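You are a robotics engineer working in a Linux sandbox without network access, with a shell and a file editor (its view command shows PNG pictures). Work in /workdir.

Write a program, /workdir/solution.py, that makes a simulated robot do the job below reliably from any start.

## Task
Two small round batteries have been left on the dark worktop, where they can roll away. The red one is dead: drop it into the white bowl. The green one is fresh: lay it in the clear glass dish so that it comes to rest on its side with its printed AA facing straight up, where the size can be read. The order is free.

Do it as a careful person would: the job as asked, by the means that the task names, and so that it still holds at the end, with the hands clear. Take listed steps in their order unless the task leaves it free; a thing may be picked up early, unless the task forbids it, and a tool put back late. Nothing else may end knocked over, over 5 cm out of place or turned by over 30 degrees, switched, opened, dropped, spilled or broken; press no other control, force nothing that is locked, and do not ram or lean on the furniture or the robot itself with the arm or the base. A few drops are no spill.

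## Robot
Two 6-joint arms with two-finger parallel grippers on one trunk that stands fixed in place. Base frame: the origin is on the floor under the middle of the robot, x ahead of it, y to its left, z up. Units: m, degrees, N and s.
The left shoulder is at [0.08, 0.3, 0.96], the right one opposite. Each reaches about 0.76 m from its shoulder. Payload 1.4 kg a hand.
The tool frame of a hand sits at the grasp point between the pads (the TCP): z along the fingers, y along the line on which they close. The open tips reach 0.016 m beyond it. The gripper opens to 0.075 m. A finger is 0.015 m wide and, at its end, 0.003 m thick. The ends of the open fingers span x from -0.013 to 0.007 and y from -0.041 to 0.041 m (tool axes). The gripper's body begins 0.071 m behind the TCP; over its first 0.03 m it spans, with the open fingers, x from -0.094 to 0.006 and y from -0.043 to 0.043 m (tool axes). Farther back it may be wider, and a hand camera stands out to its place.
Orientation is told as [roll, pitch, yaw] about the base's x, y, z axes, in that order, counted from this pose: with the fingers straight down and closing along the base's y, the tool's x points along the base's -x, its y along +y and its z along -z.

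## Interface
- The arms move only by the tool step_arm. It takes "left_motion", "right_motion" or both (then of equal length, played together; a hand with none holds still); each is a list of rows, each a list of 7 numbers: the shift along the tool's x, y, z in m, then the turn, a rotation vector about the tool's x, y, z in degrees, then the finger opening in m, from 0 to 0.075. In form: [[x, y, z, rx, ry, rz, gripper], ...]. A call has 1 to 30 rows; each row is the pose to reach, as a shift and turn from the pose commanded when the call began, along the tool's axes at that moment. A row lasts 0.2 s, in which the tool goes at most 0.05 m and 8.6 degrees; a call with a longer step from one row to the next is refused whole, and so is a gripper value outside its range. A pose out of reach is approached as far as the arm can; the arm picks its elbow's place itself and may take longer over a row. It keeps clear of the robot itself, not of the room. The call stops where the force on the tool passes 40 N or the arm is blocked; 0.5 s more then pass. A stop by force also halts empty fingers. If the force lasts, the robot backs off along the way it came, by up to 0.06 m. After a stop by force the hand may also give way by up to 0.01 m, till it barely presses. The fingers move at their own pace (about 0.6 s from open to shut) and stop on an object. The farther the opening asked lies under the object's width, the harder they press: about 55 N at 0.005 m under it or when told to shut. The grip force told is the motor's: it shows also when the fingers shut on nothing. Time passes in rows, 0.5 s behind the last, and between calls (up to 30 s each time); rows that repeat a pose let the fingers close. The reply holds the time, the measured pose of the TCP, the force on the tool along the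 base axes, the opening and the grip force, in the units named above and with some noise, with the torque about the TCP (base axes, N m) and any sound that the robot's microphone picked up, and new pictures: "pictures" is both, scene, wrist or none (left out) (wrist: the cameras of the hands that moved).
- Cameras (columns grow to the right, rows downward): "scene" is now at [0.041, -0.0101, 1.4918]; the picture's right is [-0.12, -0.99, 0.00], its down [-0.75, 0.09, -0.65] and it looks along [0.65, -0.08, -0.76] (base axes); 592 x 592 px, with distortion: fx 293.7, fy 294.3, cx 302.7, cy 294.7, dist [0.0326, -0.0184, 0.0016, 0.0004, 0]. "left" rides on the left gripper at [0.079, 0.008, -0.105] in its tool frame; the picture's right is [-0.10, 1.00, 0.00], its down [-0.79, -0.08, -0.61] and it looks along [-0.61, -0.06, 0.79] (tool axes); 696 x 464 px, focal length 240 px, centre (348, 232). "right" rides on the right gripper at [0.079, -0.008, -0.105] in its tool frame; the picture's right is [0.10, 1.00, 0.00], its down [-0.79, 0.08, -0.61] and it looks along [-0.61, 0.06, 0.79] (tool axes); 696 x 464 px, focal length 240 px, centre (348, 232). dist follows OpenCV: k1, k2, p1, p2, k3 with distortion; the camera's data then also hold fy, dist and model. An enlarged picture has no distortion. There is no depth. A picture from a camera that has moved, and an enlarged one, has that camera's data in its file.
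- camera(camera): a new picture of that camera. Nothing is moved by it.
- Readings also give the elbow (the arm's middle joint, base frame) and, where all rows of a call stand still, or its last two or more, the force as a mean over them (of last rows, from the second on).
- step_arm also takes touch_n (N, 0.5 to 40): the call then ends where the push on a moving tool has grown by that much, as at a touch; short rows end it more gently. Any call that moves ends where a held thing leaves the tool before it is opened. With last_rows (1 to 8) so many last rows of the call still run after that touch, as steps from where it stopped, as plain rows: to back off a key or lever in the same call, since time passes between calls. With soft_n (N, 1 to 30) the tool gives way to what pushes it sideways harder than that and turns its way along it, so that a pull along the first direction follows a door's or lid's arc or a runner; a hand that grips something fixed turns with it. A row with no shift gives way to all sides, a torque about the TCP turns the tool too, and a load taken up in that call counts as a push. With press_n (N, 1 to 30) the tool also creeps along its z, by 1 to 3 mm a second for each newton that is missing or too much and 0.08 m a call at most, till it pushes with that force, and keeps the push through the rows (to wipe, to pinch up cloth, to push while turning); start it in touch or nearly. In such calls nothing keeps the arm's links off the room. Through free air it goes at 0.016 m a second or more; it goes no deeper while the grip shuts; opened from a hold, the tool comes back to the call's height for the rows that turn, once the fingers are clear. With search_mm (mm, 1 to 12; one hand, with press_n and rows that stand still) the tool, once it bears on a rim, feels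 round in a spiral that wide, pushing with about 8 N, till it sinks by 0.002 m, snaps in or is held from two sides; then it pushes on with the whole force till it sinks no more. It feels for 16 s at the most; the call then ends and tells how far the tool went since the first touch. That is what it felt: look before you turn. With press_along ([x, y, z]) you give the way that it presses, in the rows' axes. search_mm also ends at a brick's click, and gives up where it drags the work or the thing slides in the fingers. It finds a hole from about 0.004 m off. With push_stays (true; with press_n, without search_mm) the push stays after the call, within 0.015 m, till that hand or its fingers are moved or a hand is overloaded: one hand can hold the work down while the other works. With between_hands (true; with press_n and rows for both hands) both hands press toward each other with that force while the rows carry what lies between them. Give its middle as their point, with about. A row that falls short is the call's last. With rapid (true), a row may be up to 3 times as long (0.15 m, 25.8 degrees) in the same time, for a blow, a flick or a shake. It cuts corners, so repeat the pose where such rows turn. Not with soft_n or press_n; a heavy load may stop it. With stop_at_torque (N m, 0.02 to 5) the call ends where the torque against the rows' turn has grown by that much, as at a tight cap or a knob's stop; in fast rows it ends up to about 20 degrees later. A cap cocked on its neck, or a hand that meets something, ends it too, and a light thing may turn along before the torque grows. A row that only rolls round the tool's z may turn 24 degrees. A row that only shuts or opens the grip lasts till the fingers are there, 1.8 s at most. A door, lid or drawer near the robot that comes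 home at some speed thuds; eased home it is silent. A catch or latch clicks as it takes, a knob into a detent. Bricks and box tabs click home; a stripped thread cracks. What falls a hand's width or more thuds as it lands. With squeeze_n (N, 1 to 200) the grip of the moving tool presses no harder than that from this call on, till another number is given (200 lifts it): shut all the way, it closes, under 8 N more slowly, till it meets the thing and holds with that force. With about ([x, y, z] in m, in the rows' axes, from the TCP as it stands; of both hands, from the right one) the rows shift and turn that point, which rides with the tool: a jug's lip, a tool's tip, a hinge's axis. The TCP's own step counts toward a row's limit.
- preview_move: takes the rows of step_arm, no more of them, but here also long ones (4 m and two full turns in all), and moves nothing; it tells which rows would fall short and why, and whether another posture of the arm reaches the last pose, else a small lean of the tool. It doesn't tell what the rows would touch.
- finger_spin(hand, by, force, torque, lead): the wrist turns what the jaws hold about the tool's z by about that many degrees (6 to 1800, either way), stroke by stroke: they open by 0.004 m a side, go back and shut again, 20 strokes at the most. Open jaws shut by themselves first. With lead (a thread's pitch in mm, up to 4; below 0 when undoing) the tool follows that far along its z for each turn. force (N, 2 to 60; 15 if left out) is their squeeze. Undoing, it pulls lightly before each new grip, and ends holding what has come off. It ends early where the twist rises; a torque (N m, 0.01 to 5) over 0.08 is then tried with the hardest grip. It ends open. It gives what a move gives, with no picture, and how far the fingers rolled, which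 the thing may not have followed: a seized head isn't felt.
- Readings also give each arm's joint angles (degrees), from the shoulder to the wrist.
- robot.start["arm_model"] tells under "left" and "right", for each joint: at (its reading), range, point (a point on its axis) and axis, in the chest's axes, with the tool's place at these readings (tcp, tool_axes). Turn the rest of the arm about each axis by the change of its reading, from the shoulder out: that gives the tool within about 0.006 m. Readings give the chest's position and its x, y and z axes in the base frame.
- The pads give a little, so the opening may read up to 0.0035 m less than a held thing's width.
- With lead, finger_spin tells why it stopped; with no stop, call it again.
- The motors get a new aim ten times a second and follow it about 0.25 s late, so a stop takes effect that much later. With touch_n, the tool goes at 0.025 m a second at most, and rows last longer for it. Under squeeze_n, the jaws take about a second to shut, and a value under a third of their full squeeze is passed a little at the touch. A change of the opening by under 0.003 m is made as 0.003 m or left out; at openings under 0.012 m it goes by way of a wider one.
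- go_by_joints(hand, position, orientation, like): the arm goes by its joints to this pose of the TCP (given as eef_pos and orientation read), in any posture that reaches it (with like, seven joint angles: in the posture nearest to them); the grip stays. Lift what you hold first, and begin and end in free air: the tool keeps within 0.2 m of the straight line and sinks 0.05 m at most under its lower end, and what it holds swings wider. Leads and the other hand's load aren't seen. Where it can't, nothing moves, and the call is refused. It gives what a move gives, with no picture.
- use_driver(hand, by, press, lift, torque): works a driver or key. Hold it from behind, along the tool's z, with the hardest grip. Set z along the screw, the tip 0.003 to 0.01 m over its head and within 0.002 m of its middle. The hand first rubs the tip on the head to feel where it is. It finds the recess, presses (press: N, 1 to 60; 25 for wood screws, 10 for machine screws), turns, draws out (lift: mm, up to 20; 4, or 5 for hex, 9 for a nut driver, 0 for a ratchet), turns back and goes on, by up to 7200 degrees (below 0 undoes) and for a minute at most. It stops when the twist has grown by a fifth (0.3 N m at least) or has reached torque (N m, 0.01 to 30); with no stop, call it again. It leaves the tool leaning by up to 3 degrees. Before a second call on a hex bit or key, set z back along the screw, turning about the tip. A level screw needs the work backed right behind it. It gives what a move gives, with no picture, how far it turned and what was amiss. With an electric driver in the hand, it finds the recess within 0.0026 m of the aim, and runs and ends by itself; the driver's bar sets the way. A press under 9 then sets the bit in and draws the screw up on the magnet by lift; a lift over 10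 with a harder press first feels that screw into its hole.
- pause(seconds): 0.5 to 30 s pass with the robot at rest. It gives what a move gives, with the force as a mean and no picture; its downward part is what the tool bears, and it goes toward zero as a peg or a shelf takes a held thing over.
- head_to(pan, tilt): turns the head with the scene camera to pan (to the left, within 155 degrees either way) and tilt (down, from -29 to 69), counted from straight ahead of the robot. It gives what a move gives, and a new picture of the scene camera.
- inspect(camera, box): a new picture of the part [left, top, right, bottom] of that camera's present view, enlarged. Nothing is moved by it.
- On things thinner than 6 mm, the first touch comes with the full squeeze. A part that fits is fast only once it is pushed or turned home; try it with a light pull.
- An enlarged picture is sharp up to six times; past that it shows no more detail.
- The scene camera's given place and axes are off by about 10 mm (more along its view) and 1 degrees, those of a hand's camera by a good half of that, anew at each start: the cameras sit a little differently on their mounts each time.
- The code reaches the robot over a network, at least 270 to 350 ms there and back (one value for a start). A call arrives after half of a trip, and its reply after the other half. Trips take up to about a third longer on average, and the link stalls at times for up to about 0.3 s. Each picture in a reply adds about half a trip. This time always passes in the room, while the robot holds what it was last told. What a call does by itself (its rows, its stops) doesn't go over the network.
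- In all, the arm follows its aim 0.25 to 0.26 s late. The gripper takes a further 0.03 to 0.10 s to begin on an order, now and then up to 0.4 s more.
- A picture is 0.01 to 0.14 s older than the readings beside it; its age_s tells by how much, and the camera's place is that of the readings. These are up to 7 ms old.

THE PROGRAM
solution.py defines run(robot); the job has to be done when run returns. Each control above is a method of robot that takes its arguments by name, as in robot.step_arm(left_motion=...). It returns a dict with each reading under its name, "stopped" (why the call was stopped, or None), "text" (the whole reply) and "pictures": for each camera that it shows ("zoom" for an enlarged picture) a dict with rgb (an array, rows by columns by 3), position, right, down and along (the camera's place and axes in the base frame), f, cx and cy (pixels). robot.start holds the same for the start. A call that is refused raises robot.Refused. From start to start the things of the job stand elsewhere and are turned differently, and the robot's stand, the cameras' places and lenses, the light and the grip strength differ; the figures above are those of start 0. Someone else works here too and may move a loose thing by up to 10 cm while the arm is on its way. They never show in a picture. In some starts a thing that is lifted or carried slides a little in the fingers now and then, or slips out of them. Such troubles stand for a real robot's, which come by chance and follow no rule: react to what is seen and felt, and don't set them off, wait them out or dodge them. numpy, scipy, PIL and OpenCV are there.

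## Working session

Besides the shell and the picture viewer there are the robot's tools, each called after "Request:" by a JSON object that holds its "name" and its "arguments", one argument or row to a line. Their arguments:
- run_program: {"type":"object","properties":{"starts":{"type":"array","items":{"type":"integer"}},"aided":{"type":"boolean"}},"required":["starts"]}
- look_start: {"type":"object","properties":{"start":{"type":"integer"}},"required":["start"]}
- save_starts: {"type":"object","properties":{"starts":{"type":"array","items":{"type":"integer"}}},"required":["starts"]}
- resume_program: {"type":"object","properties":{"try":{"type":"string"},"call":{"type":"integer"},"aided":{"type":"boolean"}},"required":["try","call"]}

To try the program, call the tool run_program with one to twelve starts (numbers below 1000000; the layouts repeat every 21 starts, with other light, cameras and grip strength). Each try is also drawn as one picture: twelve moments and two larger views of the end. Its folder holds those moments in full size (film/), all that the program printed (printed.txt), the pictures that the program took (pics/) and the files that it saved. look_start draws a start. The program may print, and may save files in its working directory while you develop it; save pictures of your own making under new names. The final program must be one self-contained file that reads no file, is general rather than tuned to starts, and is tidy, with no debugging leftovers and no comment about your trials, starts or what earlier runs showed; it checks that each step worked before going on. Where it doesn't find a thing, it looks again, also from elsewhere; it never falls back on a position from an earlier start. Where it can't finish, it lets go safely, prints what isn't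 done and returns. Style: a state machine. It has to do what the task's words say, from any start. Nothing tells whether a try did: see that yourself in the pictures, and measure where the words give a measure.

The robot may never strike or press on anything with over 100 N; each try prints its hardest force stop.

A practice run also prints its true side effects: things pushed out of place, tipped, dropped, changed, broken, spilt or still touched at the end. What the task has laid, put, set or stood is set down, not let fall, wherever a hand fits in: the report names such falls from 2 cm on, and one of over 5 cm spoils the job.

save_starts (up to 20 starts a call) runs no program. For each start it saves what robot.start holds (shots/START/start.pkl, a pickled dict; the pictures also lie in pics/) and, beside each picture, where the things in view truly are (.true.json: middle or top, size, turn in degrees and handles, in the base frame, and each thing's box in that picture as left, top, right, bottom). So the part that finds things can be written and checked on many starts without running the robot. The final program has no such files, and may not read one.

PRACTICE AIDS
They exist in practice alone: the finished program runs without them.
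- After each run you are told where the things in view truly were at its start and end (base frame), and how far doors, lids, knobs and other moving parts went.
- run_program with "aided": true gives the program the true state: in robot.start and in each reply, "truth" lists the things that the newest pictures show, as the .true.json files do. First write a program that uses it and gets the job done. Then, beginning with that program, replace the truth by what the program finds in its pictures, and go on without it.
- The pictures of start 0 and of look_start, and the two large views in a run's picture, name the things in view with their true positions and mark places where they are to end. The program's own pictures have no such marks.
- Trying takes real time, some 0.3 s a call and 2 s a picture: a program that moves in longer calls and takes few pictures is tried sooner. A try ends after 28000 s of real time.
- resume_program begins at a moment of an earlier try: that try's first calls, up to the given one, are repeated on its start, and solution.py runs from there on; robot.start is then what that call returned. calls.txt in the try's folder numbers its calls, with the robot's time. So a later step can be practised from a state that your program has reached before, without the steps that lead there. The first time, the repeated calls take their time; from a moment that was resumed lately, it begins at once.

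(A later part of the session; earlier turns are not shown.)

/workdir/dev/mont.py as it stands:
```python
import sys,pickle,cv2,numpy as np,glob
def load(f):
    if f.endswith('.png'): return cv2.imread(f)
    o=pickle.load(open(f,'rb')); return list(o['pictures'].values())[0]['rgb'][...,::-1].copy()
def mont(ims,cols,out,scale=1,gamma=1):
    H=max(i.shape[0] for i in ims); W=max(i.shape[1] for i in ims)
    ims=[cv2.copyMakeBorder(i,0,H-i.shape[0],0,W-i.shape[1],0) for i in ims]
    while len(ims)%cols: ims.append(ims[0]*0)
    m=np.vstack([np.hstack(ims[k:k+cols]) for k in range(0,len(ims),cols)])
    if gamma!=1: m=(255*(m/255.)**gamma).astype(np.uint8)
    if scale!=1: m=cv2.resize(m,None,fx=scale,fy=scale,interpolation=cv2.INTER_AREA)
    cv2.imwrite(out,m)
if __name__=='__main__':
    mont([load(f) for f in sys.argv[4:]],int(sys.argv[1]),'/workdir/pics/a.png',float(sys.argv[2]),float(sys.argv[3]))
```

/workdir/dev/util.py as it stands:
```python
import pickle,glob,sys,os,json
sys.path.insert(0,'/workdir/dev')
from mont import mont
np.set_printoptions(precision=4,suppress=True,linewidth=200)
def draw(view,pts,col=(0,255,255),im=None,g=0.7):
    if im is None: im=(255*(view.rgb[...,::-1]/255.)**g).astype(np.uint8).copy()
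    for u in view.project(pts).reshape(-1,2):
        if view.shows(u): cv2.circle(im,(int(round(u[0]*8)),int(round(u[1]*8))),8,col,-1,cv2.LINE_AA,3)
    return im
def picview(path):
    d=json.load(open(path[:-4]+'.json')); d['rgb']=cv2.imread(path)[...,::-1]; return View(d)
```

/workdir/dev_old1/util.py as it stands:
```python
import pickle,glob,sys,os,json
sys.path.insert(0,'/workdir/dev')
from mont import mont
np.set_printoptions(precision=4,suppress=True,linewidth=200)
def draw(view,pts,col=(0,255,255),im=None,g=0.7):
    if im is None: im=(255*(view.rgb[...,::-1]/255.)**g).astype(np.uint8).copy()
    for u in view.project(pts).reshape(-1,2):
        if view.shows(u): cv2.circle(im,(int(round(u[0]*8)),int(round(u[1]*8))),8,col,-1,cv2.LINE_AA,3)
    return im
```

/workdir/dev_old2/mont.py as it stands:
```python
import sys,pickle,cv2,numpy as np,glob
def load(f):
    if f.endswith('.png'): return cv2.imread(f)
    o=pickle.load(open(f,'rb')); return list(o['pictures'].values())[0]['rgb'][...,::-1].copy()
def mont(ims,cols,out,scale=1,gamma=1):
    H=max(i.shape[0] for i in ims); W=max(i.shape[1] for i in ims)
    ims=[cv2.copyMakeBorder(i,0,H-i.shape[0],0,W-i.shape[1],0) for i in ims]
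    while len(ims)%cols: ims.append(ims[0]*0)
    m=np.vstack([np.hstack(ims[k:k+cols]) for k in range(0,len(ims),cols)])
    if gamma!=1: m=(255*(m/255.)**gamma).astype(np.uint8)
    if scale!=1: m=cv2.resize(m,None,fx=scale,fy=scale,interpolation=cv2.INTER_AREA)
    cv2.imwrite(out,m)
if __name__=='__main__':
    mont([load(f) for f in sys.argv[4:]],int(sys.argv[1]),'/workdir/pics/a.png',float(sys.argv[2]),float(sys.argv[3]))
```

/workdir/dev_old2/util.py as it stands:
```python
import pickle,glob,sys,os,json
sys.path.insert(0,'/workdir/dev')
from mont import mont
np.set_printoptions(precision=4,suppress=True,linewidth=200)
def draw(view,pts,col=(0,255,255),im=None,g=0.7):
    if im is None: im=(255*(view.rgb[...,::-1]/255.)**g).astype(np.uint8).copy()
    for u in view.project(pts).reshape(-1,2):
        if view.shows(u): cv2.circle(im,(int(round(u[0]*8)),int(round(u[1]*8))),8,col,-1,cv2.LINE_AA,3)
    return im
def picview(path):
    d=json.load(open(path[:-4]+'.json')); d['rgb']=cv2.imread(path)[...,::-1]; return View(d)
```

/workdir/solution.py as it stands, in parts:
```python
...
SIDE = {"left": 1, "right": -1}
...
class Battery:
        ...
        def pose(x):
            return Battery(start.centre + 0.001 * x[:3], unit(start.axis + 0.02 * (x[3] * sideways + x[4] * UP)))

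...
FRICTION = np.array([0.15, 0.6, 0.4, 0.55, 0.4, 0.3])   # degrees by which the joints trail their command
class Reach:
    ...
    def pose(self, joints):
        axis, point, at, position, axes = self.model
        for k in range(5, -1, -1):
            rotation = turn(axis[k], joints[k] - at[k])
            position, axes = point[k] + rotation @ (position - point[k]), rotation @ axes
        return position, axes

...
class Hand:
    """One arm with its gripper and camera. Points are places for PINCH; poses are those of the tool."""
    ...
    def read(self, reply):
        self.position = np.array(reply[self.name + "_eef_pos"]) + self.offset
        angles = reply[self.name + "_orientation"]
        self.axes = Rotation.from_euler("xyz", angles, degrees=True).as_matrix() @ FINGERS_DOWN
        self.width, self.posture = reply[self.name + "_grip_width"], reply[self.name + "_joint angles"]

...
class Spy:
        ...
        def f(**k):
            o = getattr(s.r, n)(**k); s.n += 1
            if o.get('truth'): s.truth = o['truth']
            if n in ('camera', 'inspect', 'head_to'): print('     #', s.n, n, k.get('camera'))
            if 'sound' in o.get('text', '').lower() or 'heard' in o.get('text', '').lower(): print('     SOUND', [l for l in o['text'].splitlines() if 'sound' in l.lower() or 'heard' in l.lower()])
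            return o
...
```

```bash
cd /workdir; cat dev/picmap.py; time python3 /tmp/v.py; python3 -c "
import json;T=json.load(open('shots/0/pics/000_scene.true.json'));print(json.dumps(T)[:2500])"
```

```text
import re,glob,sys
def picmap(run):
    calls=[int(m.group(1)) for l in open(run+'/log.txt') if (m:=re.match(r'\s+# (\d+) ',l))]
    files=sorted([f for f in glob.glob(run+'/pics/*.png') if not f.split('/')[-1].startswith('000')],key=lambda f:int(f.split('/')[-1].split('_')[0]))
    return dict(zip(calls,files))
if __name__=='__main__':
    m=picmap(sys.argv[1]); print(' '.join(m[int(n)] for n in sys.argv[2:]))
105 bowl s0.99 q0.94 dish s0.97 q0.57 bat [] | scale 0.979 rot -0.9 shift (-6+3j) res [0. 0.]
106 bowl s1.03 q0.94 dish s1.02 q0.55 bat [1.043 1.003] | scale 1.022 rot -0.5 shift (2+6j) res [2. 4. 3. 8.]
107 bowl s1.00 q0.93 dish s1.03 q0.61 bat [1.036 1.038] | scale 1.034 rot 0.8 shift (1-2j) res [2. 3. 3. 7.]
108 bowl s1.03 q0.93 dish s1.01 q0.59 bat [1.019 1.015] | scale 1.020 rot -0.8 shift (1+10j) res [3. 2. 5. 2.]
109 bowl s0.98 q0.95 dish s0.98 q0.60 bat [] | scale 0.979 rot -0.7 shift (-8-8j) res [0. 0.]
110 bowl s1.00 q0.92 dish s0.98 q0.53 bat [] | scale 0.974 rot -0.5 shift (-15-29j) res [0. 0.]
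111 bowl s1.06 q0.93 dish s1.03 q0.61 bat [1.03  1.021] | scale 1.036 rot -1.5 shift (23+18j) res [1. 0. 0. 1.]
112 bowl s0.99 q0.93 dish s0.97 q0.53 bat [0.994 0.968] | scale 0.991 rot -0.6 shift (1-4j) res [1. 1. 0. 2.]
113 bowl s1.03 q0.92 dish s1.02 q0.59 bat [1.038 1.047] | scale 1.019 rot -0.3 shift (25+12j) res [1. 1. 1. 1.]
114 bowl s1.00 q0.90 dish s0.99 q0.52 bat [1.009 1.024] | scale 1.005 rot -0.7 shift (-8+5j) res [1. 0. 2. 1.]
115 bowl s0.99 q0.93 dish s1.00 q0.59 bat [1.035 0.992] | scale 0.999 rot -0.8 shift (5+1j) res [1. 0. 1. 1.]
116 bowl s1.00 q0.92 dish s0.99 q0.63 bat [0.996 1.015] | scale 0.994 rot 0.6 shift (2-6j) res [1. 0. 1. 0.]
117 bowl s0.99 q0.94 dish s0.96 q0.59 bat [1.006] | scale 0.979 rot 0.4 shift (-6-1j) res [1. 0. 1.]
118 bowl s0.99 q0.94 dish s0.97 q0.63 bat [0.97] | scale 0.980 rot -0.1 shift (-2+2j) res [0. 0. 0.]
133 bowl s1.08 q0.94 dish s1.01 q0.50 bat [1.055 1.033] | scale 1.051 rot -2.5 shift (21+18j) res [2. 2. 1. 4.]
135 bowl s1.02 q0.94 dish s1.03 q0.63 bat [1.032 1.038] | scale 1.020 rot 0.5 shift (9-11j) res [0. 0. 0. 0.]
136 bowl s1.07 q0.94 dish s1.00 q0.65 bat [1.064 1.012] | scale 1.033 rot -0.8 shift (19+31j) res [5. 2. 4. 2.]
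{"time_s": 0.0, "things": [{"name": "aa battery", "centre": [0.597, -0.011, 0.912], "size": [0.05, 0.014, 0.015], "yaw": -85.0, "tilt": 0, "foot_top_z": [0.905, 0.919], "box": [273, 280, 291, 287]}, {"name": "glass dish", "top": [0.539, -0.312, 0.91], "size": [0.091, 0.091], "yaw": 112.0}, {"name": "aa battery", "centre": [0.443, 0.003, 0.912], "size": [0.05, 0.014, 0.015], "yaw": -140.0, "tilt": 0, "foot_top_z": [0.905, 0.919], "box": [272, 322, 290, 338]}, {"name": "bowl", "top": [0.485, 0.251, 0.912], "size": [0.061, 0.061], "yaw": -5.0}, {"name": "white breakfast bowl", "centre": [0.485, 0.251, 0.936], "size": [0.144, 0.14, 0.063], "yaw": -5.0, "tilt": 0, "foot_top_z": [0.905, 0.968], "box": [135, 289, 202, 345]}, {"name": "glass dish", "centre": [0.539, -0.312, 0.928], "size": [0.164, 0.156, 0.046], "yaw": 112.0, "tilt": 0, "foot_top_z": [0.905, 0.951], "box": [367, 258, 417, 309]}, {"name": "coffee tally sheet", "centre": [0.56, -0.475, 0.905], "corners": [[0.429, -0.585, 0.905], [0.699, -0.575, 0.905], [0.691, -0.365, 0.906], [0.421, -0.375, 0.905]], "top_z": 0.906, "own_corners": [[0.421, -0.375, 0.905], [0.429, -0.585, 0.905], [0.699, -0.575, 0.905], [0.691, -0.365, 0.906]], "lies_open": 1.0, "box": [396, 244, 483, 321]}, {"name": "pen", "centre": [0.578, -0.449, 0.909], "size": [0.142, 0.012, 0.01], "yaw": -165.0, "tilt": 56, "foot_top_z": [0.901, 0.917], "box": [422, 258, 438, 270]}, {"name": "oven temperature dial", "centre": [0.369, 0.63, 0.805], "handles": [[0.366, 0.63, 0.805]], "moves": "turns", "axis": [1.0, 0.0, 0.0], "pivot": [0.38, 0.63, 0.805], "now": -0.0, "shut_open": [0.0, 260.0], "box": [5, 405, 31, 418]}, {"name": "mild coffee pod", "centre": [0.667, -0.112, 0.922], "size": [0.039, 0.039, 0.026], "yaw": 176.0, "tilt": 0, "foot_top_z": [0.909, 0.935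], "box": [308, 254, 321, 264]}, {"name": "drip grid", "centre": [0.723, -0.275, 0.925], "size": [0.1, 0.085, 0.004], "yaw": -90.0, "tilt": 0, "foot_top_z": [0.923, 0.927], "box": [346, 232, 385, 254]}, {"name": "red onion", "centre": [0.497, -0.667, 0.963], "size": [0.057, 0.057, 0.053], "yaw": -50.0, "tilt": 47, "foot_top_z": [0.916, 1.01], "box": [530, 263, 558, 285]}, {"name": "cutlery drawer", "centre": [0.618, -0.015, 0.792], "handles": [[0.357, -0.015, 0.801]], "moves": "slides", "axis": [-1.0, 0.0, 0.0], "now": 0.0, "shut_open": [0.0, 0.44], "box": [81, 353, 485, 405]}, {"name": "mild coffee pod", "centre": [0.666, -0.057, 0.922], "size": [0.039, 0.039, 0.026], "yaw": 178.0, "til
real	2m17.936s
user	2m8.208s
sys	0m11.722s
```

```bash
cd /workdir; cat > /tmp/x.py <<'E'
import sys,re
exec(open('/workdir/solution.py').read()); exec(open('/workdir/dev/util.py').read())
class R: pass
VERBOSE=False
st=pickle.load(open(f'/workdir/shots/7/start.pkl','rb')); r=R(); r.start=st
H={n[0]:Hand(r,n) for n in SIDE}
D={}
for run in sorted(glob.glob('/workdir/runs/01[346]_*')):
    state=None
    for i,l in enumerate(open(run+'/log.txt')):
        if l.startswith('== '): state=l.split()[1]
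        m=re.match(r'\s+([lr]) \S+ \d+ \[(.*?)\] q \[(.*?)\] lag \[(.*?)\] play \[.*?\] \[(.*?)\]',l)
        if m:
            q=np.array(m.group(3).split(),float); lag=np.array(m.group(4).split(),float); h=H[m.group(1)]
            d=(h.reach.pose(q+lag)[0]-h.reach.pose(q)[0])*1000; F=np.array(m.group(5).split(','),float)
            D.setdefault(state,[]).append((*d,np.linalg.norm(F)))
            if state=='GRASP' and (d[2]<-9 or np.linalg.norm(F)>25): print(run[-3:],i+1,np.round(d,1),F,m.group(2))
for s,v in D.items():
    v=np.array(v); print(s,len(v),'dz',np.round(np.percentile(v[:,2],[0,1,10,50,90,99,100]),1),'dxy',np.round(np.percentile(np.hypot(v[:,0],v[:,1]),[50,90,99,100]),1),'F',np.round(np.percentile(v[:,3],[50,90,99,100]),1))
E
python3 /tmp/x.py
```

```text
106 132 [ -8.1   2.5 -18.6] [ 7.3 -4.3  6.5] 590.6  20.1 925.1
106 133 [-15.8  11.1 -40.2] [-1.1 -1.5  6.6] 591.3  23.  922.9
108 109 [ -5.9   1.1 -10.2] [ 7.2 -1.8  4.6] 600.8 162.1 905.7
109 204 [ 0.3  8.5 -9.2] [ 2.1 -3.4  5.5] 461.7 172.1 914.4
109 205 [ -3.9  11.3 -10.2] [-1.4 -1.7  3.7] 461.5 172.2 914.3
109 211 [-3.3  0.7 -9.6] [-4.6  1.5  0.6] 462.6 175.1 914.5
109 659 [  1.8   2.8 -10.4] [-0.6 -0.3  3.2] 472.5  -0.6 915.6
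109 668 [ -1.    3.8 -10.7] [-4.5  1.5  1.7] 473.6   0.4 915.2
109 676 [ -1.4   5.8 -11.3] [-5.2  1.4  0.1] 473.5   0.8 914.9
109 677 [ -1.2   6.7 -13.5] [-7.4  4.3 -0.2] 472.7  -0.9 915.3
109 686 [ -0.2   6.2 -11. ] [-2.4  1.2  2.2] 473.8   0.4 913.8
109 687 [ -2.1   5.4 -11. ] [-3.7  1.4  0.4] 475.8   1.2 913.7
109 688 [ -2.2   5.5 -11. ] [-3.4  1.   1.2] 475.9   1.2 913.7
110 490 [  1.2   0.  -11.3] [-4.3  1.2  2.5] 469.  276.4 921.3
110 497 [  0.5   3.1 -14.2] [-0.5 -0.1  3.7] 468.8 276.5 921.4
110 498 [  1.3   0.7 -16.6] [-0.3  0.9  5. ] 469.  276.2 921.2
110 499 [ -1.4  -0.3 -21.7] [-0.9  1.2  7.6] 468.8 276.2 921. 
110 506 [ -1.1   2.8 -16.3] [5.4 2.4 8.1] 468.8 276.8 921.1
110 507 [  1.    0.4 -23.9] [-1.4  2.1  7. ] 468.9 276.9 920.8
110 508 [  1.3   0.2 -26.1] [-4.2  0.8  7.5] 468.9 276.4 920.7
110 516 [ -1.   -0.4 -22.6] [-2.   1.4  7.4] 468.6 276.4 915.5
110 517 [  5.    0.4 -22.3] [0.4 2.6 8.3] 462.4 275.5 915.3
110 518 [  4.9   0.4 -22.4] [-0.4  2.6  8.3] 462.5 275.4 915.3
111 107 [ -1.4   4.3 -13. ] [ 2.1 -0.9  3.1] 597.8  66.9 909.3
111 787 [ 1.1 -3.  -9.5] [-2.  -1.4  1.8] 431.   10.6 917.5
111 788 [  0.2  -2.3 -10.6] [-4.8 -1.9  0.9] 431.   10.4 917.8
111 789 [  1.2  -4.2 -13.7] [-0.4 -1.3  3.9] 430.4  11.7 917.3
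111 797 [  0.   -5.5 -15.4] [-2.1 -2.   3.3] 430.1  11.4 916.7
111 803 [ -0.   -5.3 -17.2] [-4.  -1.7  3.9] 429.9  11.4 916.7
111 804 [  2.   -6.4 -22.6] [-6.7 -3.2  4.5] 431.3  10.2 916.6
111 805 [  1.4  -6.3 -24.4] [3.8 1.1 8.5] 431.2  10.2 916.6
111 812 [  0.5  -4.9 -17.8] [1.2 0.1 5.9] 431.1  10.3 914.8
111 813 [  0.2  -5.1 -17.9] [-0.6 -0.2  5. ] 431.3  10.4 914.8
111 814 [  0.1  -5.  -17.8] [-0.8 -0.9  4.6] 431.4  10.4 914.8
112 277 [-2.5  1.4 -9.7] [-1.3  0.6  1.7] 561.7  87.4 905.5
113 304 [ -6.4  -3.9 -15.5] [0.3 0.9 1.8] 573.6  22.5 915.2
115 315 [ -0.5  -2.1 -10. ] [-2.8 -2.4 -1.2] 512.3  70.9 953.3
115 515 [ -5.2  -5.1 -10.9] [1.3 1.8 1.7] 416.9  70.9 914.2
118 66 [ 0.8  1.6 -9.1] [ 0.9 -2.1  2.6] 515.4 -18.9 912.7
118 505 [ 0.4  1.6 -9.6] [-5.6  3.7 -1. ] 543.6 -32.2 915.3
118 1000 [ -4.5  -3.5 -13.4] [-2.6 -2.8 -0.1] 505.9  29.8 912.9
118 1007 [-3.  -3.5 -9.4] [0.1 1.1 2.4] 505.4  30.  914. 
118 1008 [-2.8 -2.4 -9.1] [-1.6 -1.5  1.5] 505.2  28.7 913.7
118 1009 [-2.8 -2.4 -9.1] [-1.8 -0.8  1.2] 505.2  28.7 913.7
133 245 [-2.4  2.2 -9.1] [0.8 1.4 3.8] 458.5  79.9 914.9
133 246 [ -6.4  -0.8 -12.5] [0.6 0.3 3.3] 458.4  79.8 914.8
133 403 [ -1.   -3.1 -14.4] [-0.1  1.1  6.4]  392.1 -124.6  925.6
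133 404 [ -0.3  -6.3 -18.7] [-1.6  0.3  7.7]  392.1 -125.6  925. 
133 410 [ -0.6  -6.5 -23. ] [0.9 3.  9.9]  391.7 -125.9  924.6
133 411 [  0.7 -10.8 -27.3] [ 2.8  2.7 14.4]  392.  -126.5  924.3
133 412 [  1.3 -12.5 -31.2] [ 0.4  2.  13.3]  391.8 -126.8  924.1
133 418 [  1.8 -12.4 -34.5] [ 1.9  2.4 15.6]  390.1 -127.5  923. 
133 419 [  4.  -16.9 -37.8] [-1.   2.1 16.6]  390.1 -127.8  922.8
133 420 [  5.4 -18.8 -40.6] [ 2.7  4.3 20.1]  390.1 -128.2  922.5
133 427 [  5.1 -16.5 -35.4] [-1.4  2.2 15.6]  390.  -128.3  921.8
133 428 [  3.7  -9.8 -34.2] [-2.   1.1 14.5]  391.4 -135.2  920.6
133 429 [  3.6  -9.8 -34.3] [-3.2  1.  14.2]  391.5 -135.3  920.7
133 1058 [ -1.4   0.5 -10.8] [ 0.1 -0.4  1.4] 461.2 126.  920.5
133 1059 [ -0.5  -2.  -11.7] [-0.3  0.1  2.6] 462.  123.7 914.4
133 1566 [ 1.4  2.1 -9.7] [-1.4 -1.1  4. ]  509.7 -188.9  919.9
133 1712 [-1.3  0.9 -9.2] [-1.3  1.3  2.4] 465.1 -38.8 916.7
135 128 [-5.1 -2.6 -9.3] [0.8 0.5 1.6] 473.3  -6.1 913.3
136 276 [  0.7  -1.6 -10.1] [ 0.6 -0.6  3.6] 462.  117.5 918.7
136 283 [  2.4  -1.1 -16.3] [-3.3  0.6  4.7] 462.4 118.9 919. 
136 284 [  2.4  -1.3 -19. ] [-1.3 -0.3  6.7] 462.4 118.9 918.9
136 290 [  3.9   0.6 -18.2] [ 0.5 -3.8  7.7] 462.7 118.5 918.4
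136 291 [  6.7   1.2 -15.1] [-2.  -2.9  6.6] 463.  118.7 918.9
136 292 [  5.2   2.7 -22.6] [-4.5  1.3  7.7] 462.8 118.7 918.4
136 299 [  4.8   0.8 -20.9] [ 1.3 -3.6  9. ] 462.8 118.5 915.6
136 300 [  8.4  -2.2 -19.9] [-5.1  0.1  7. ] 458.9 121.6 914.6
136 301 [  8.4  -2.1 -19.9] [-5.9  0.8  5.6] 458.9 121.6 914.6
136 620 [  0.1  -0.4 -10.8] [4.3 1.7 8.2]  346.5 -170.   923.5
136 621 [  0.5  -1.3 -13.6] [ 2.3 -0.3  8.9]  346.4 -169.6  923.3
136 627 [  0.4  -1.9 -17.3] [ 3.2  0.8 11.3]  346.2 -169.3  923.2
136 628 [  0.2  -1.9 -20.2] [-0.4  0.7 10.5]  346.2 -169.3  922.4
136 629 [  0.1  -2.2 -22.9] [ 0.9 -1.1 13.3]  346.2 -169.   922.2
136 635 [ -0.3  -1.9 -26.5] [-0.8 -1.4 16.5]  346.3 -169.1  922. 
136 636 [ -1.   -1.8 -29.7] [-1.  -0.5 17.5]  346.4 -169.1  921.7
136 637 [ -1.7  -1.9 -32.3] [-0.7 -1.  18.8]  346.5 -169.2  921.1
136 644 [ -1.3  -1.  -27.9] [-2.6 -1.4 16.3]  346.4 -169.4  921. 
136 1880 [-2.9  3.  -9.1] [ 0.7 -1.1  2.7] 414.6 117.1 913.8
136 1895 [10.4 -3.  -9.7] [-5.5  2.3  0. ] 417.8 116.3 914.1
PREPARE 102 dz [-2.8 -2.4 -0.6  1.   3.3  4.1  4.1] dxy [1.  1.9 2.6 2.8] F [3.  4.7 7.1 7.3]
APPROACH 134 dz [-10.9  -6.7  -4.4  -2.1   1.3   9.   18.1] dxy [2.7 4.4 6.2 7. ] F [ 5.8 11.3 14.6 14.8]
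WITHDRAW 261 dz [-6.  -4.8 -2.4  1.1  6.5 10.7 12.4] dxy [ 1.4  2.7  9.  18. ] F [ 4.2  7.7 11.8 15.3]
GRASP 1033 dz [-40.6 -27.7  -8.2  -2.    5.7   9.7  18.6] dxy [ 1.8  5.  10.8 19.6] F [ 4.   9.4 15.5 20.7]
CARRY 269 dz [-7.8 -6.8 -3.7  2.3  8.1 12.2 15.1] dxy [1.7 3.5 5.  6. ] F [ 4.8  8.5 14.  15.5]
RELEASE 1055 dz [-49.7 -33.3  -8.7  -1.    4.4   9.9  12.1] dxy [ 1.3  3.8 18.6 33.9] F [ 3.7  8.2 12.4 17.4]
PLAN 2 dz [ 0.3  0.4  1.5  6.7 11.9 13.  13.1] dxy [2.3 2.5 2.6 2.6] F [4.  5.  5.3 5.3]
FINISH 2 dz [0.3 0.3 0.3 0.6 0.8 0.9 0.9] dxy [1.1 2.  2.2 2.2] F [3.8 3.9 3.9 3.9]
```

```bash
cd /workdir; sed -n '470,530p' runs/014_start111/log.txt >/dev/null; (sed -n '765,822p' runs/014_start111/log.txt; echo; sed -n '474,524p' runs/013_start110/log.txt) | grep -v "^      tv\|label\|#" | sed -E 's/ q \[[^]]*\]//; s/play \[[^]]*\]//; s/ +/ /g' | cut -c1-150
```

```text
 fit green [415. -0.1 910.8] 29.4 -0.076 0.89 False caps -2.22
 roll -52.1 True
 offset right [0.016 0.011 0.004]
== GRASP green
 truth [0.409, -0.005, 0.912] -149.0 tilt 90 [0.905, 0.919]
 truth [0.473, 0.168, 0.919] -108.0 tilt 19 [0.91, 0.928]
 r 488.9 6 [427.8 13.8 950.7] lag [-0.32 1.01 -0.49 0.53 -0.44 0.09] [1.1, 0.5, 1.3] 0.0678
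 fit green [421.9 4.7 913.5] 29.0 -0.039 0.84 False caps -2.35
 roll -53.5 True
 in tool [-13.9 1.4 34.7] True
 r 492.4 4 [431. 10.8 924. ] lag [-0.34 -0.32 0.21 -0.15 0.28 -0.42] [2.2, 1.9, 0.9] 0.0678
 fit green [422.8 4.6 915.4] 28.9 -0.044 0.89 False caps -2.67
 roll -53.1 True
 in tool [-2.3 -0. 8.2] True
 r 495.6 3 [431. 10.6 917.5] lag [-0.35 1.16 0.14 -0.06 0.16 0.19] [-2.0, -1.4, 1.8] 0.0678
 r 496.8 2 [431. 10.4 917.8] lag [-0.22 1.16 0.4 -0.33 0.16 -0.06] [-4.8, -1.9, 0.9] 0.0678
 r 498.1 2 [430.4 11.7 917.3] lag [-0. 1.19 0.53 -0.44 1.64 0.64] [-0.4, -1.3, 3.9] 0.0678
 fit green [421.9 5.9 914.9] 29.3 -0.032 0.88 False caps -2.33
 roll -52.3 True
 in tool [-0.3 0. 2.6] True
 r 500.7 2 [430.1 12. 917.2] lag [ 0.05 -0.08 1.04 -1.03 1.76 0.36] [1.5, -0.7, 2.6] 0.0678
 r 502.0 2 [431. 10.9 917.2] lag [-0.17 0.25 0.87 -0.92 1.95 -0.47] [4.2, 2.9, 4.4] 0.0678
 r 503.2 2 [430.1 11.4 916.7] lag [ 0.06 1.72 -0.07 0.22 2.03 -0.62] [-2.1, -2.0, 3.3] 0.0678
 fit green [421.8 5.4 914.6] 29.3 -0.039 0.86 False caps -2.1
 roll -52.7 True
 in tool [-0.3 0. 2.3] True
 r 505.9 2 [429.9 11.4 916.7] lag [ 0.08 1.95 -0.04 0.16 2. -0.34] [-4.0, -1.7, 3.9] 0.0678
 r 507.2 2 [431.3 10.2 916.6] lag [-0.18 1.94 1.19 -1.22 1.98 0.44] [-6.7, -3.2, 4.5] 0.0678
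 r 508.5 2 [431.2 10.2 916.6] lag [-0.14 1.97 1.57 -1.49 1.96 0.61] [3.8, 1.1, 8.5] 0.0675
 fit green [422.8 4.9 914.4] 29.1 -0.034 0.91 False caps -2.87
 roll -52.7 True
 in tool [0. 0.1 2.3] True
 offset right [0.02 0.019 0.002]
 r 511.2 2 [431.1 10.3 914.8] lag [-0.01 1.65 0.7 -0.55 1.71 0.29] [1.2, 0.1, 5.9] 0.0678
 r 514.2 4 [431.3 10.4 914.8] lag [-0.08 1.64 0.8 -0.58 1.51 0.1 ] [-0.6, -0.2, 5.0] 0.0495
 r 515.9 4 [431.4 10.4 914.8] lag [-0.07 1.61 0.84 -0.6 1.51 0.11] [-0.8, -0.9, 4.6] 0.0495
== CARRY green
 truth [0.409, -0.005, 0.912] -149.0 tilt 90 [0.905, 0.919]
 truth [0.473, 0.168, 0.919] -108.0 tilt 19 [0.91, 0.928]
 r 517.7 5 [428.5 5.3 936.4] lag [-0.07 0.32 -0.85 0.16 0.4 0.01] [-4.9, -2.6, -1.6] 0.0495
 fit green [419.5 0.5 934.3] 29.4 -0.047 0.82 False caps -1.56

 l 309.7 7 [463.4 280.9 948.7] lag [ 0.05 0.71 -0.39 0.06 0.42 -0.17] [-8.2, -3.0, -1.5] 0.0679
 fit green [467.6 277.6 916.5] -0.6 -0.023 0.86 False caps 110 27
 roll -49.5 True
 in tool [-7.2 -4.9 31.6] True
 l 313.7 3 [469.1 278.4 925.7] lag [ 0.18 -0.86 0.49 -0.52 -0.31 0.25] [3.2, 2.9, 1.0] 0.0679
 l 314.9 2 [465.7 276.2 928.6] lag [ 0.07 -0.91 -0.31 0.1 -0.26 -0.3 ] [-0.7, 0.8, -1.7] 0.0679
 fit green [468.9 275.8 918. ] -0.7 -0.047 0.79 False caps 83 21
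 fit green [468.9 275.8 918. ] -0.7 -0.047 0.77 True caps 83 21
 roll -49.5 True
 in tool [-3.9 -2.4 9.7] True
 l 319.0 4 [471.1 278.2 921.6] lag [ 0.08 0.96 -0.59 -0.01 0.51 0.31] [-3.9, -1.1, 0.3] 0.0679
 l 320.2 2 [468.8 276.3 921.9] lag [ 0.19 1.48 -0.68 0.95 -0.21 -0.12] [-0.8, 0.8, 1.2] 0.0679
 l 321.4 2 [469. 276.4 921.3] lag [ 0.28 1.76 -0.5 -0.37 0.63 -0.59] [-4.3, 1.2, 2.5] 0.0679
 fit green [469.3 276.1 918.3] -1.0 -0.047 0.75 False caps 105 9
 fit green [469.3 276.1 918.3] -1.0 -0.048 0.75 True caps 104 9
 roll -50.4 True
 in tool [-1.9 0.6 2.9] True
 l 325.7 2 [468.8 276.5 921.4] lag [-0.06 2.07 -0.42 -0.42 0.89 -0.46] [-0.5, -0.1, 3.7] 0.0679
 l 326.9 2 [469. 276.2 921.2] lag [ 0.34 2.15 -0.07 -0.9 1.07 0.17] [-0.3, 0.9, 5.0] 0.0679
 l 328.2 2 [468.8 276.2 921. ] lag [ 0.48 2.24 0.96 -1.38 1.34 0.25] [-0.9, 1.2, 7.6] 0.0679
 fit green [469.2 276.2 918. ] -0.9 -0.038 0.75 False caps 94 10
 fit green [469.2 276.2 918. ] -0.9 -0.038 0.75 True caps 93 10
 roll -50.6 True
 in tool [-2.1 0.6 2.8] True
 l 331.7 2 [468.8 276.8 921.1] lag [ 0.28 1.22 1.13 -1.57 1.9 0.07] [5.4, 2.4, 8.1] 0.0679
 l 332.9 2 [468.9 276.9 920.8] lag [ 0.81 2.73 0.25 -1.7 2.22 -0.57] [-1.4, 2.1, 7.0] 0.0679
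 l 334.2 2 [468.9 276.4 920.7] lag [ 0.75 2.75 0.8 -2.32 1.98 -0.4 ] [-4.2, 0.8, 7.5] 0.0679
 fit green [469.2 276.5 917.4] -0.9 -0.048 0.75 False caps 93 10
 fit green [469.2 276.5 917.4] -0.9 -0.048 0.75 True caps 93 10
 roll -50.1 True
 in tool [-2.2 0.6 3. ] True
 offset left [-0.01 -0.038 0.007]
 l 337.7 2 [468.6 276.4 915.5] lag [ 0.64 2.2 1.1 -1.76 1.67 -0.05] [-2.0, 1.4, 7.4] 0.0679
 l 340.7 4 [462.4 275.5 915.3] lag [ 0.68 2.41 0.51 -2.69 1.54 0.12] [0.4, 2.6, 8.3] 0.0495
 l 342.3 4 [462.5 275.4 915.3] lag [ 0.67 2.4 0.54 -2.7 1.54 0.11] [-0.4, 2.6, 8.3] 0.0495
== CARRY green
 truth [0.475, 0.322, 0.912] 2.0 tilt 90 [0.905, 0.919]
 truth [0.352, 0.183, 0.919] -103.0 tilt 19 [0.91, 0.928]
 l 344.3 6 [466.4 275.7 936.6] lag [ 0.12 -0.97 -0.08 -0.09 0.42 -0.04] [2.3, 1.8, -1.8] 0.0495
```

```bash
cd /workdir; cat > /tmp/y.py <<'E'
import sys,re
exec(open('/workdir/solution.py').read()); exec(open('/workdir/dev/util.py').read())
class R: pass
VERBOSE=False
st=pickle.load(open(f'/workdir/shots/7/start.pkl','rb')); r=R(); r.start=st
H={n[0]:Hand(r,n) for n in SIDE}
def P(l):
    m=re.match(r'\s+([lr]) \S+ \d+ \[(.*?)\] q \[(.*?)\] lag \[(.*?)\] play \[(.*?)\] \[(.*?)\]',l)
    if m:
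        q=np.array(m.group(3).split(),float); lag=np.array(m.group(4).split(),float); play=np.array(m.group(5).split(),float); h=H[m.group(1)]
        return float(m.group(2).split()[2]),(h.reach.pose(q+lag)[0]-h.reach.pose(q)[0])[2]*1000,(h.reach.pose(q+lag-play*FRICTION)[0]-h.reach.pose(q)[0])[2]*1000
for run in sorted(glob.glob('/workdir/runs/01[46]_*')):
    L=open(run+'/log.txt').read().splitlines()
    for i,l in enumerate(L):
        if 'touched at' in l:
            j=max(k for k in range(i) if L[k].startswith('=='))
            b=[p for p in map(P,L[j:i]) if p]; a=[]
            for x in L[i:]:
                if x.startswith('=='): break
                if P(x): a.append(P(x))
            print(run[-3:],i+1,l.strip()[11:],'free sag %.1f %.1f'%(b[1][2],b[2][2]),'touch dz %.1f'%b[-1][1],'then',' '.join('%.1f(%.1f)'%(p[0]-b[-1][0],p[1]) for p in a))
E
python3 /tmp/y.py
```

```text
111 301 -1.5 2 free sag 2.8 3.8 touch dz -8.8 then -0.1(-8.5) -0.3(-11.4) 0.5(-0.7) 0.5(-0.7) 0.4(-0.6)
111 426 -3.0 2 free sag 3.4 2.7 touch dz -9.6 then 0.0(-9.6) -0.4(-12.2) 0.0(-0.4) 0.1(-0.5) 0.9(-1.2)
111 559 4.1 2 free sag 2.5 1.5 touch dz -2.8 then 0.0(-2.9) -0.1(-5.7) 0.2(-0.3) 0.2(-0.3) 0.9(-1.0)
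111 707 -0.5 2 free sag 0.3 -0.2 touch dz -14.7 then -0.2(-14.5) -0.3(-17.4) 0.6(-0.9) 0.6(-0.9) 0.7(-1.0)
111 863 -2.3 2 free sag 0.2 0.1 touch dz -9.6 then 0.1(-9.7) -0.6(-12.0) -0.1(-0.5) -0.1(-0.5) -0.1(-0.5)
112 104 -2.9 2 free sag 4.5 4.6 touch dz 2.9 then 2.1(0.8) 0.1(-0.3) -0.1(0.2) 0.0(0.1) 1.1(-1.0)
112 206 -3.8 2 free sag -1.4 2.1 touch dz -2.9 then -0.6(-2.3) -0.5(-5.3) 0.2(-0.7) 0.5(-1.0) 0.7(-1.2)
112 309 -4.2 2 free sag 3.7 5.0 touch dz 3.9 then 0.1(3.8) -0.6(1.6) 0.0(-0.6) 0.0(-0.6) 2.7(-3.3)
112 525 -4.4 2 free sag 2.9 1.6 touch dz -7.2 then -0.5(-6.7) -1.4(-8.8) -1.0(-0.4) -1.0(-0.4) -1.9(0.5)
113 363 -0.2 2 free sag 1.8 0.8 touch dz -10.9 then -0.1(-10.8) -0.3(-13.6) 0.5(-0.7) 0.6(-0.8) 1.2(-1.4)
113 511 -2.4 2 free sag 2.1 0.7 touch dz -9.1 then -0.1(-9.0) -0.4(-11.6) 0.1(-0.5) 0.0(-0.4) -0.6(0.2)
113 640 4.5 2 free sag 0.6 1.2 touch dz -12.1 then -0.8(-11.3) -1.8(-13.3) -1.3(-0.5) -1.3(-0.5) -1.4(-0.4)
114 228 3.2 2 free sag 3.0 2.4 touch dz -8.9 then 0.1(-9.0) -1.0(-10.9) -0.6(-0.4) -0.5(-0.5) 0.0(-1.0)
114 343 4.3 2 free sag 1.4 1.5 touch dz -8.7 then 0.0(-8.7) -0.6(-11.1) -0.3(-0.3) -0.2(-0.4) 0.0(-0.6)
115 426 4.7 2 free sag 2.3 1.3 touch dz -2.1 then 0.2(-2.3) -0.1(-4.9) 0.2(-0.3) 0.2(-0.3) 0.2(-0.3)
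115 583 -9.0 2 free sag -0.6 -1.0 touch dz -4.1 then -0.3(-3.8) -0.6(-6.5) -0.2(-0.4) -0.2(-0.4) -0.2(-0.4)
116 180 -7.7 2 free sag -1.6 0.9 touch dz -4.1 then 0.5(-4.6) -0.1(-7.0) 0.2(-0.3) 0.2(-0.3) 0.2(-0.3)
116 282 -12.3 2 free sag -1.2 -0.2 touch dz -4.4 then 0.2(-4.6) -0.2(-7.3) 0.3(-0.5) 0.3(-0.5) 0.2(-0.4)
116 502 0.8 2 free sag 6.9 7.4 touch dz 3.5 then -0.1(3.6) 0.1(0.5) -0.4(0.5) -0.4(0.5) -0.4(0.5)
116 629 5.0 2 free sag 2.5 1.0 touch dz -10.0 then -1.1(-8.9) -1.9(-11.1) -1.2(-0.6) -1.2(-0.6) -0.4(-1.4)
116 766 3.7 2 free sag 2.5 2.8 touch dz -4.4 then 0.0(-4.4) -0.8(-6.4) -0.4(-0.4) -0.4(-0.4) -0.4(-0.4)
116 921 5.3 5 free sag 4.2 4.4 touch dz -7.8 then 0.1(-8.0) -0.2(-10.7) 0.2(-0.5) 0.3(-0.5) 0.6(-0.8)
117 238 -0.5 2 free sag 3.6 3.6 touch dz 0.3 then -0.1(0.4) -0.4(-2.3) 0.1(-0.5) 0.0(-0.4) 0.5(-0.9)
117 390 2.7 2 free sag -2.2 -1.4 touch dz -6.4 then 0.0(-6.3) 0.0(-9.4) 0.5(-0.5) 0.6(-0.6) 1.1(-1.1)
118 118 -10.3 2 free sag 2.1 0.0 touch dz -8.1 then 0.2(-8.4) -0.1(-10.9) 0.3(-0.4) 0.1(-0.1) 0.1(-0.2)
118 222 -8.4 2 free sag -4.6 -2.6 touch dz -9.1 then -0.5(-8.7) -0.7(-11.4) -0.4(-0.3) -0.1(-0.5) -0.5(-0.1)
118 331 -6.9 2 free sag -1.1 -0.1 touch dz -11.5 then -1.2(-10.1) -1.2(-13.2) -0.4(-0.7) -0.5(-0.7) -0.6(-0.6)
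118 435 -9.3 2 free sag 2.8 -1.2 touch dz -6.7 then -0.1(-6.5) -0.7(-9.0) -0.3(-0.4) 0.0(-0.7) -0.3(-0.4)
118 561 -9.1 2 free sag 3.1 2.4 touch dz -7.5 then -0.5(-7.0) -0.8(-9.7) -0.6(-0.2) -0.7(-0.1) -0.1(-0.7)
118 670 -5.7 2 free sag -0.3 -0.6 touch dz -0.4 then -0.2(-0.2) -0.7(-2.7) 1.7(-2.4) 1.8(-2.5) 1.7(-2.4)
118 903 3.1 2 free sag -4.7 -4.5 touch dz -5.6 then 0.1(-5.7) -0.2(-8.5) 1.3(-1.5) 1.8(-2.0) 2.5(-2.7)
118 1059 -5.0 2 free sag 1.7 1.2 touch dz -6.7 then -0.3(-6.4) -0.5(-9.2) 0.1(-0.6) 0.1(-0.6) 0.4(-0.9)
133 312 -4.7 2 free sag 2.1 2.3 touch dz -8.4 then 0.4(-0.4) 0.4(-0.4) 64.5(5.6) 66.7(3.2) 45.2(4.5) 4.6(1.7) 0.9(-5.7) -0.3(4.5) 2.2(4.1) 2.0(3.7) 2.8(-1.7) 0.4(3.9) 2.8(2.9) 3.9(0.5) 1.0(1.6) 4.2(-1.6)
133 476 4.9 2 free sag 1.5 1.8 touch dz -0.3 then -0.1(0.1) -0.1(0.1)
133 675 9.1 5 free sag -2.3 -4.7 touch dz -7.8 then 0.3(-0.3) 0.3(-0.3)
133 914 -5.7 2 free sag 1.6 1.3 touch dz -8.7 then 0.4(-0.4) 0.5(-0.5)
133 1121 -8.6 2 free sag 2.1 2.5 touch dz -10.0 then 0.5(-0.5) 0.0(-0.0) 56.3(3.6) 56.7(3.2) 50.4(-2.6) 4.7(-8.3) 4.4(-12.6) 4.2(-17.6) 3.9(-13.7) 3.0(-24.0) 3.3(-20.1) 2.9(-28.0) 1.9(-26.4) 2.1(-35.1) 1.4(-37.9) 1.5(-38.6) 2.0(-38.9)
133 1360 -0.2 2 free sag 1.7 1.6 touch dz -7.7 then 0.7(-0.7) 0.8(-0.8) 61.3(8.6) 65.3(4.6) 55.3(-6.1) 7.1(-13.0) 6.5(-19.6) 6.2(-24.2) 6.1(-24.8) 5.6(-33.2) 5.9(-33.4) 5.5(-40.6) 5.5(-42.1) 5.1(-49.4) 4.7(-49.7) 4.7(-48.3) -4.6(-39.1)
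133 1634 0.4 2 free sag 3.3 1.9 touch dz -5.2 then 0.6(-0.6) 0.5(-0.5)
133 1790 -2.5 2 free sag 1.0 0.4 touch dz -5.7 then 0.4(-0.4) 1.5(-1.5)
133 1939 2.1 2 free sag -0.6 -3.1 touch dz -7.9 then 0.4(-0.4) -1.7(1.7)
133 2131 -1.2 2 free sag -1.1 -1.3 touch dz -11.0 then 0.6(-0.6) 0.1(-0.1)
135 181 0.4 2 free sag 0.3 -0.1 touch dz -9.3 then 0.3(-0.3) 0.5(-0.5) 65.9(4.0) 66.1(3.8) 53.3(-4.0) 0.8(1.9) 1.5(-3.7) 0.6(2.3) 0.9(2.8) 0.9(3.2) 1.3(3.2) 1.2(3.2) 0.8(3.6) 3.3(1.5) 2.7(-7.0) 0.6(-4.9)
136 197 0.6 2 free sag 1.2 3.1 touch dz -5.6 then 0.2(-0.2) 0.2(-0.2)
136 335 9.2 5 free sag 0.3 -1.0 touch dz -8.0 then 0.5(-0.5) 0.2(-0.2)
136 528 -7.2 2 free sag 1.5 1.3 touch dz -5.7 then 0.4(-0.4) 0.5(-0.5) 67.8(2.2) 70.6(-0.6) 50.8(-1.4) 1.4(-5.0) 1.3(-1.4) 1.9(-1.9) 1.1(2.1) 2.5(0.8) 1.0(1.0) 1.4(0.8) 1.4(-1.7) 0.4(-0.7)
136 711 11.0 5 free sag 1.4 -0.9 touch dz -4.8 then 0.5(-0.5) 0.9(-0.9)
136 895 5.8 5 free sag 0.6 1.2 touch dz -11.1 then 0.7(-0.6) 0.7(-0.6) 64.4(5.6) 66.3(3.7) 51.6(-2.4) 1.8(-6.7) 2.2(0.1) -1.7(2.8) 1.3(6.2) 4.6(-1.1) 2.8(-6.0) 2.3(-3.7) 2.0(-4.7) -4.8(1.3) 0.5(5.6) 6.4(-0.4)
136 1042 9.7 5 free sag -0.7 -2.5 touch dz -17.5 then 1.0(-0.9) 1.7(-1.6)
136 1183 4.7 2 free sag 1.9 0.8 touch dz -10.3 then 0.7(-0.7) 0.5(-0.5) 63.8(6.1) 67.1(2.8) 47.0(1.2) -1.5(-4.0) -0.7(8.5) 2.3(-0.7) -3.7(-2.6) 1.0(2.4) 1.6(-0.4) 0.6(0.4) -1.5(2.5)
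136 1337 5.7 5 free sag 4.7 0.2 touch dz -10.6 then 0.7(-0.7) 1.3(-1.3)
136 1494 -1.8 2 free sag 1.3 0.4 touch dz -11.3 then 0.6(-0.6) 1.3(-1.3)
136 1651 2.2 2 free sag 0.0 -0.3 touch dz -10.9 then 0.4(-0.4) 1.5(-1.5)
136 1800 -0.9 2 free sag 1.0 1.9 touch dz -8.3 then 0.5(-0.5) 1.2(-1.2)
136 1960 2.6 2 free sag 0.0 -0.2 touch dz -9.5 then 0.3(-0.3) 0.5(-0.5)
136 2118 -10.9 2 free sag 3.0 2.9 touch dz -3.5 then 0.2(-0.3) 0.2(-0.2)
```

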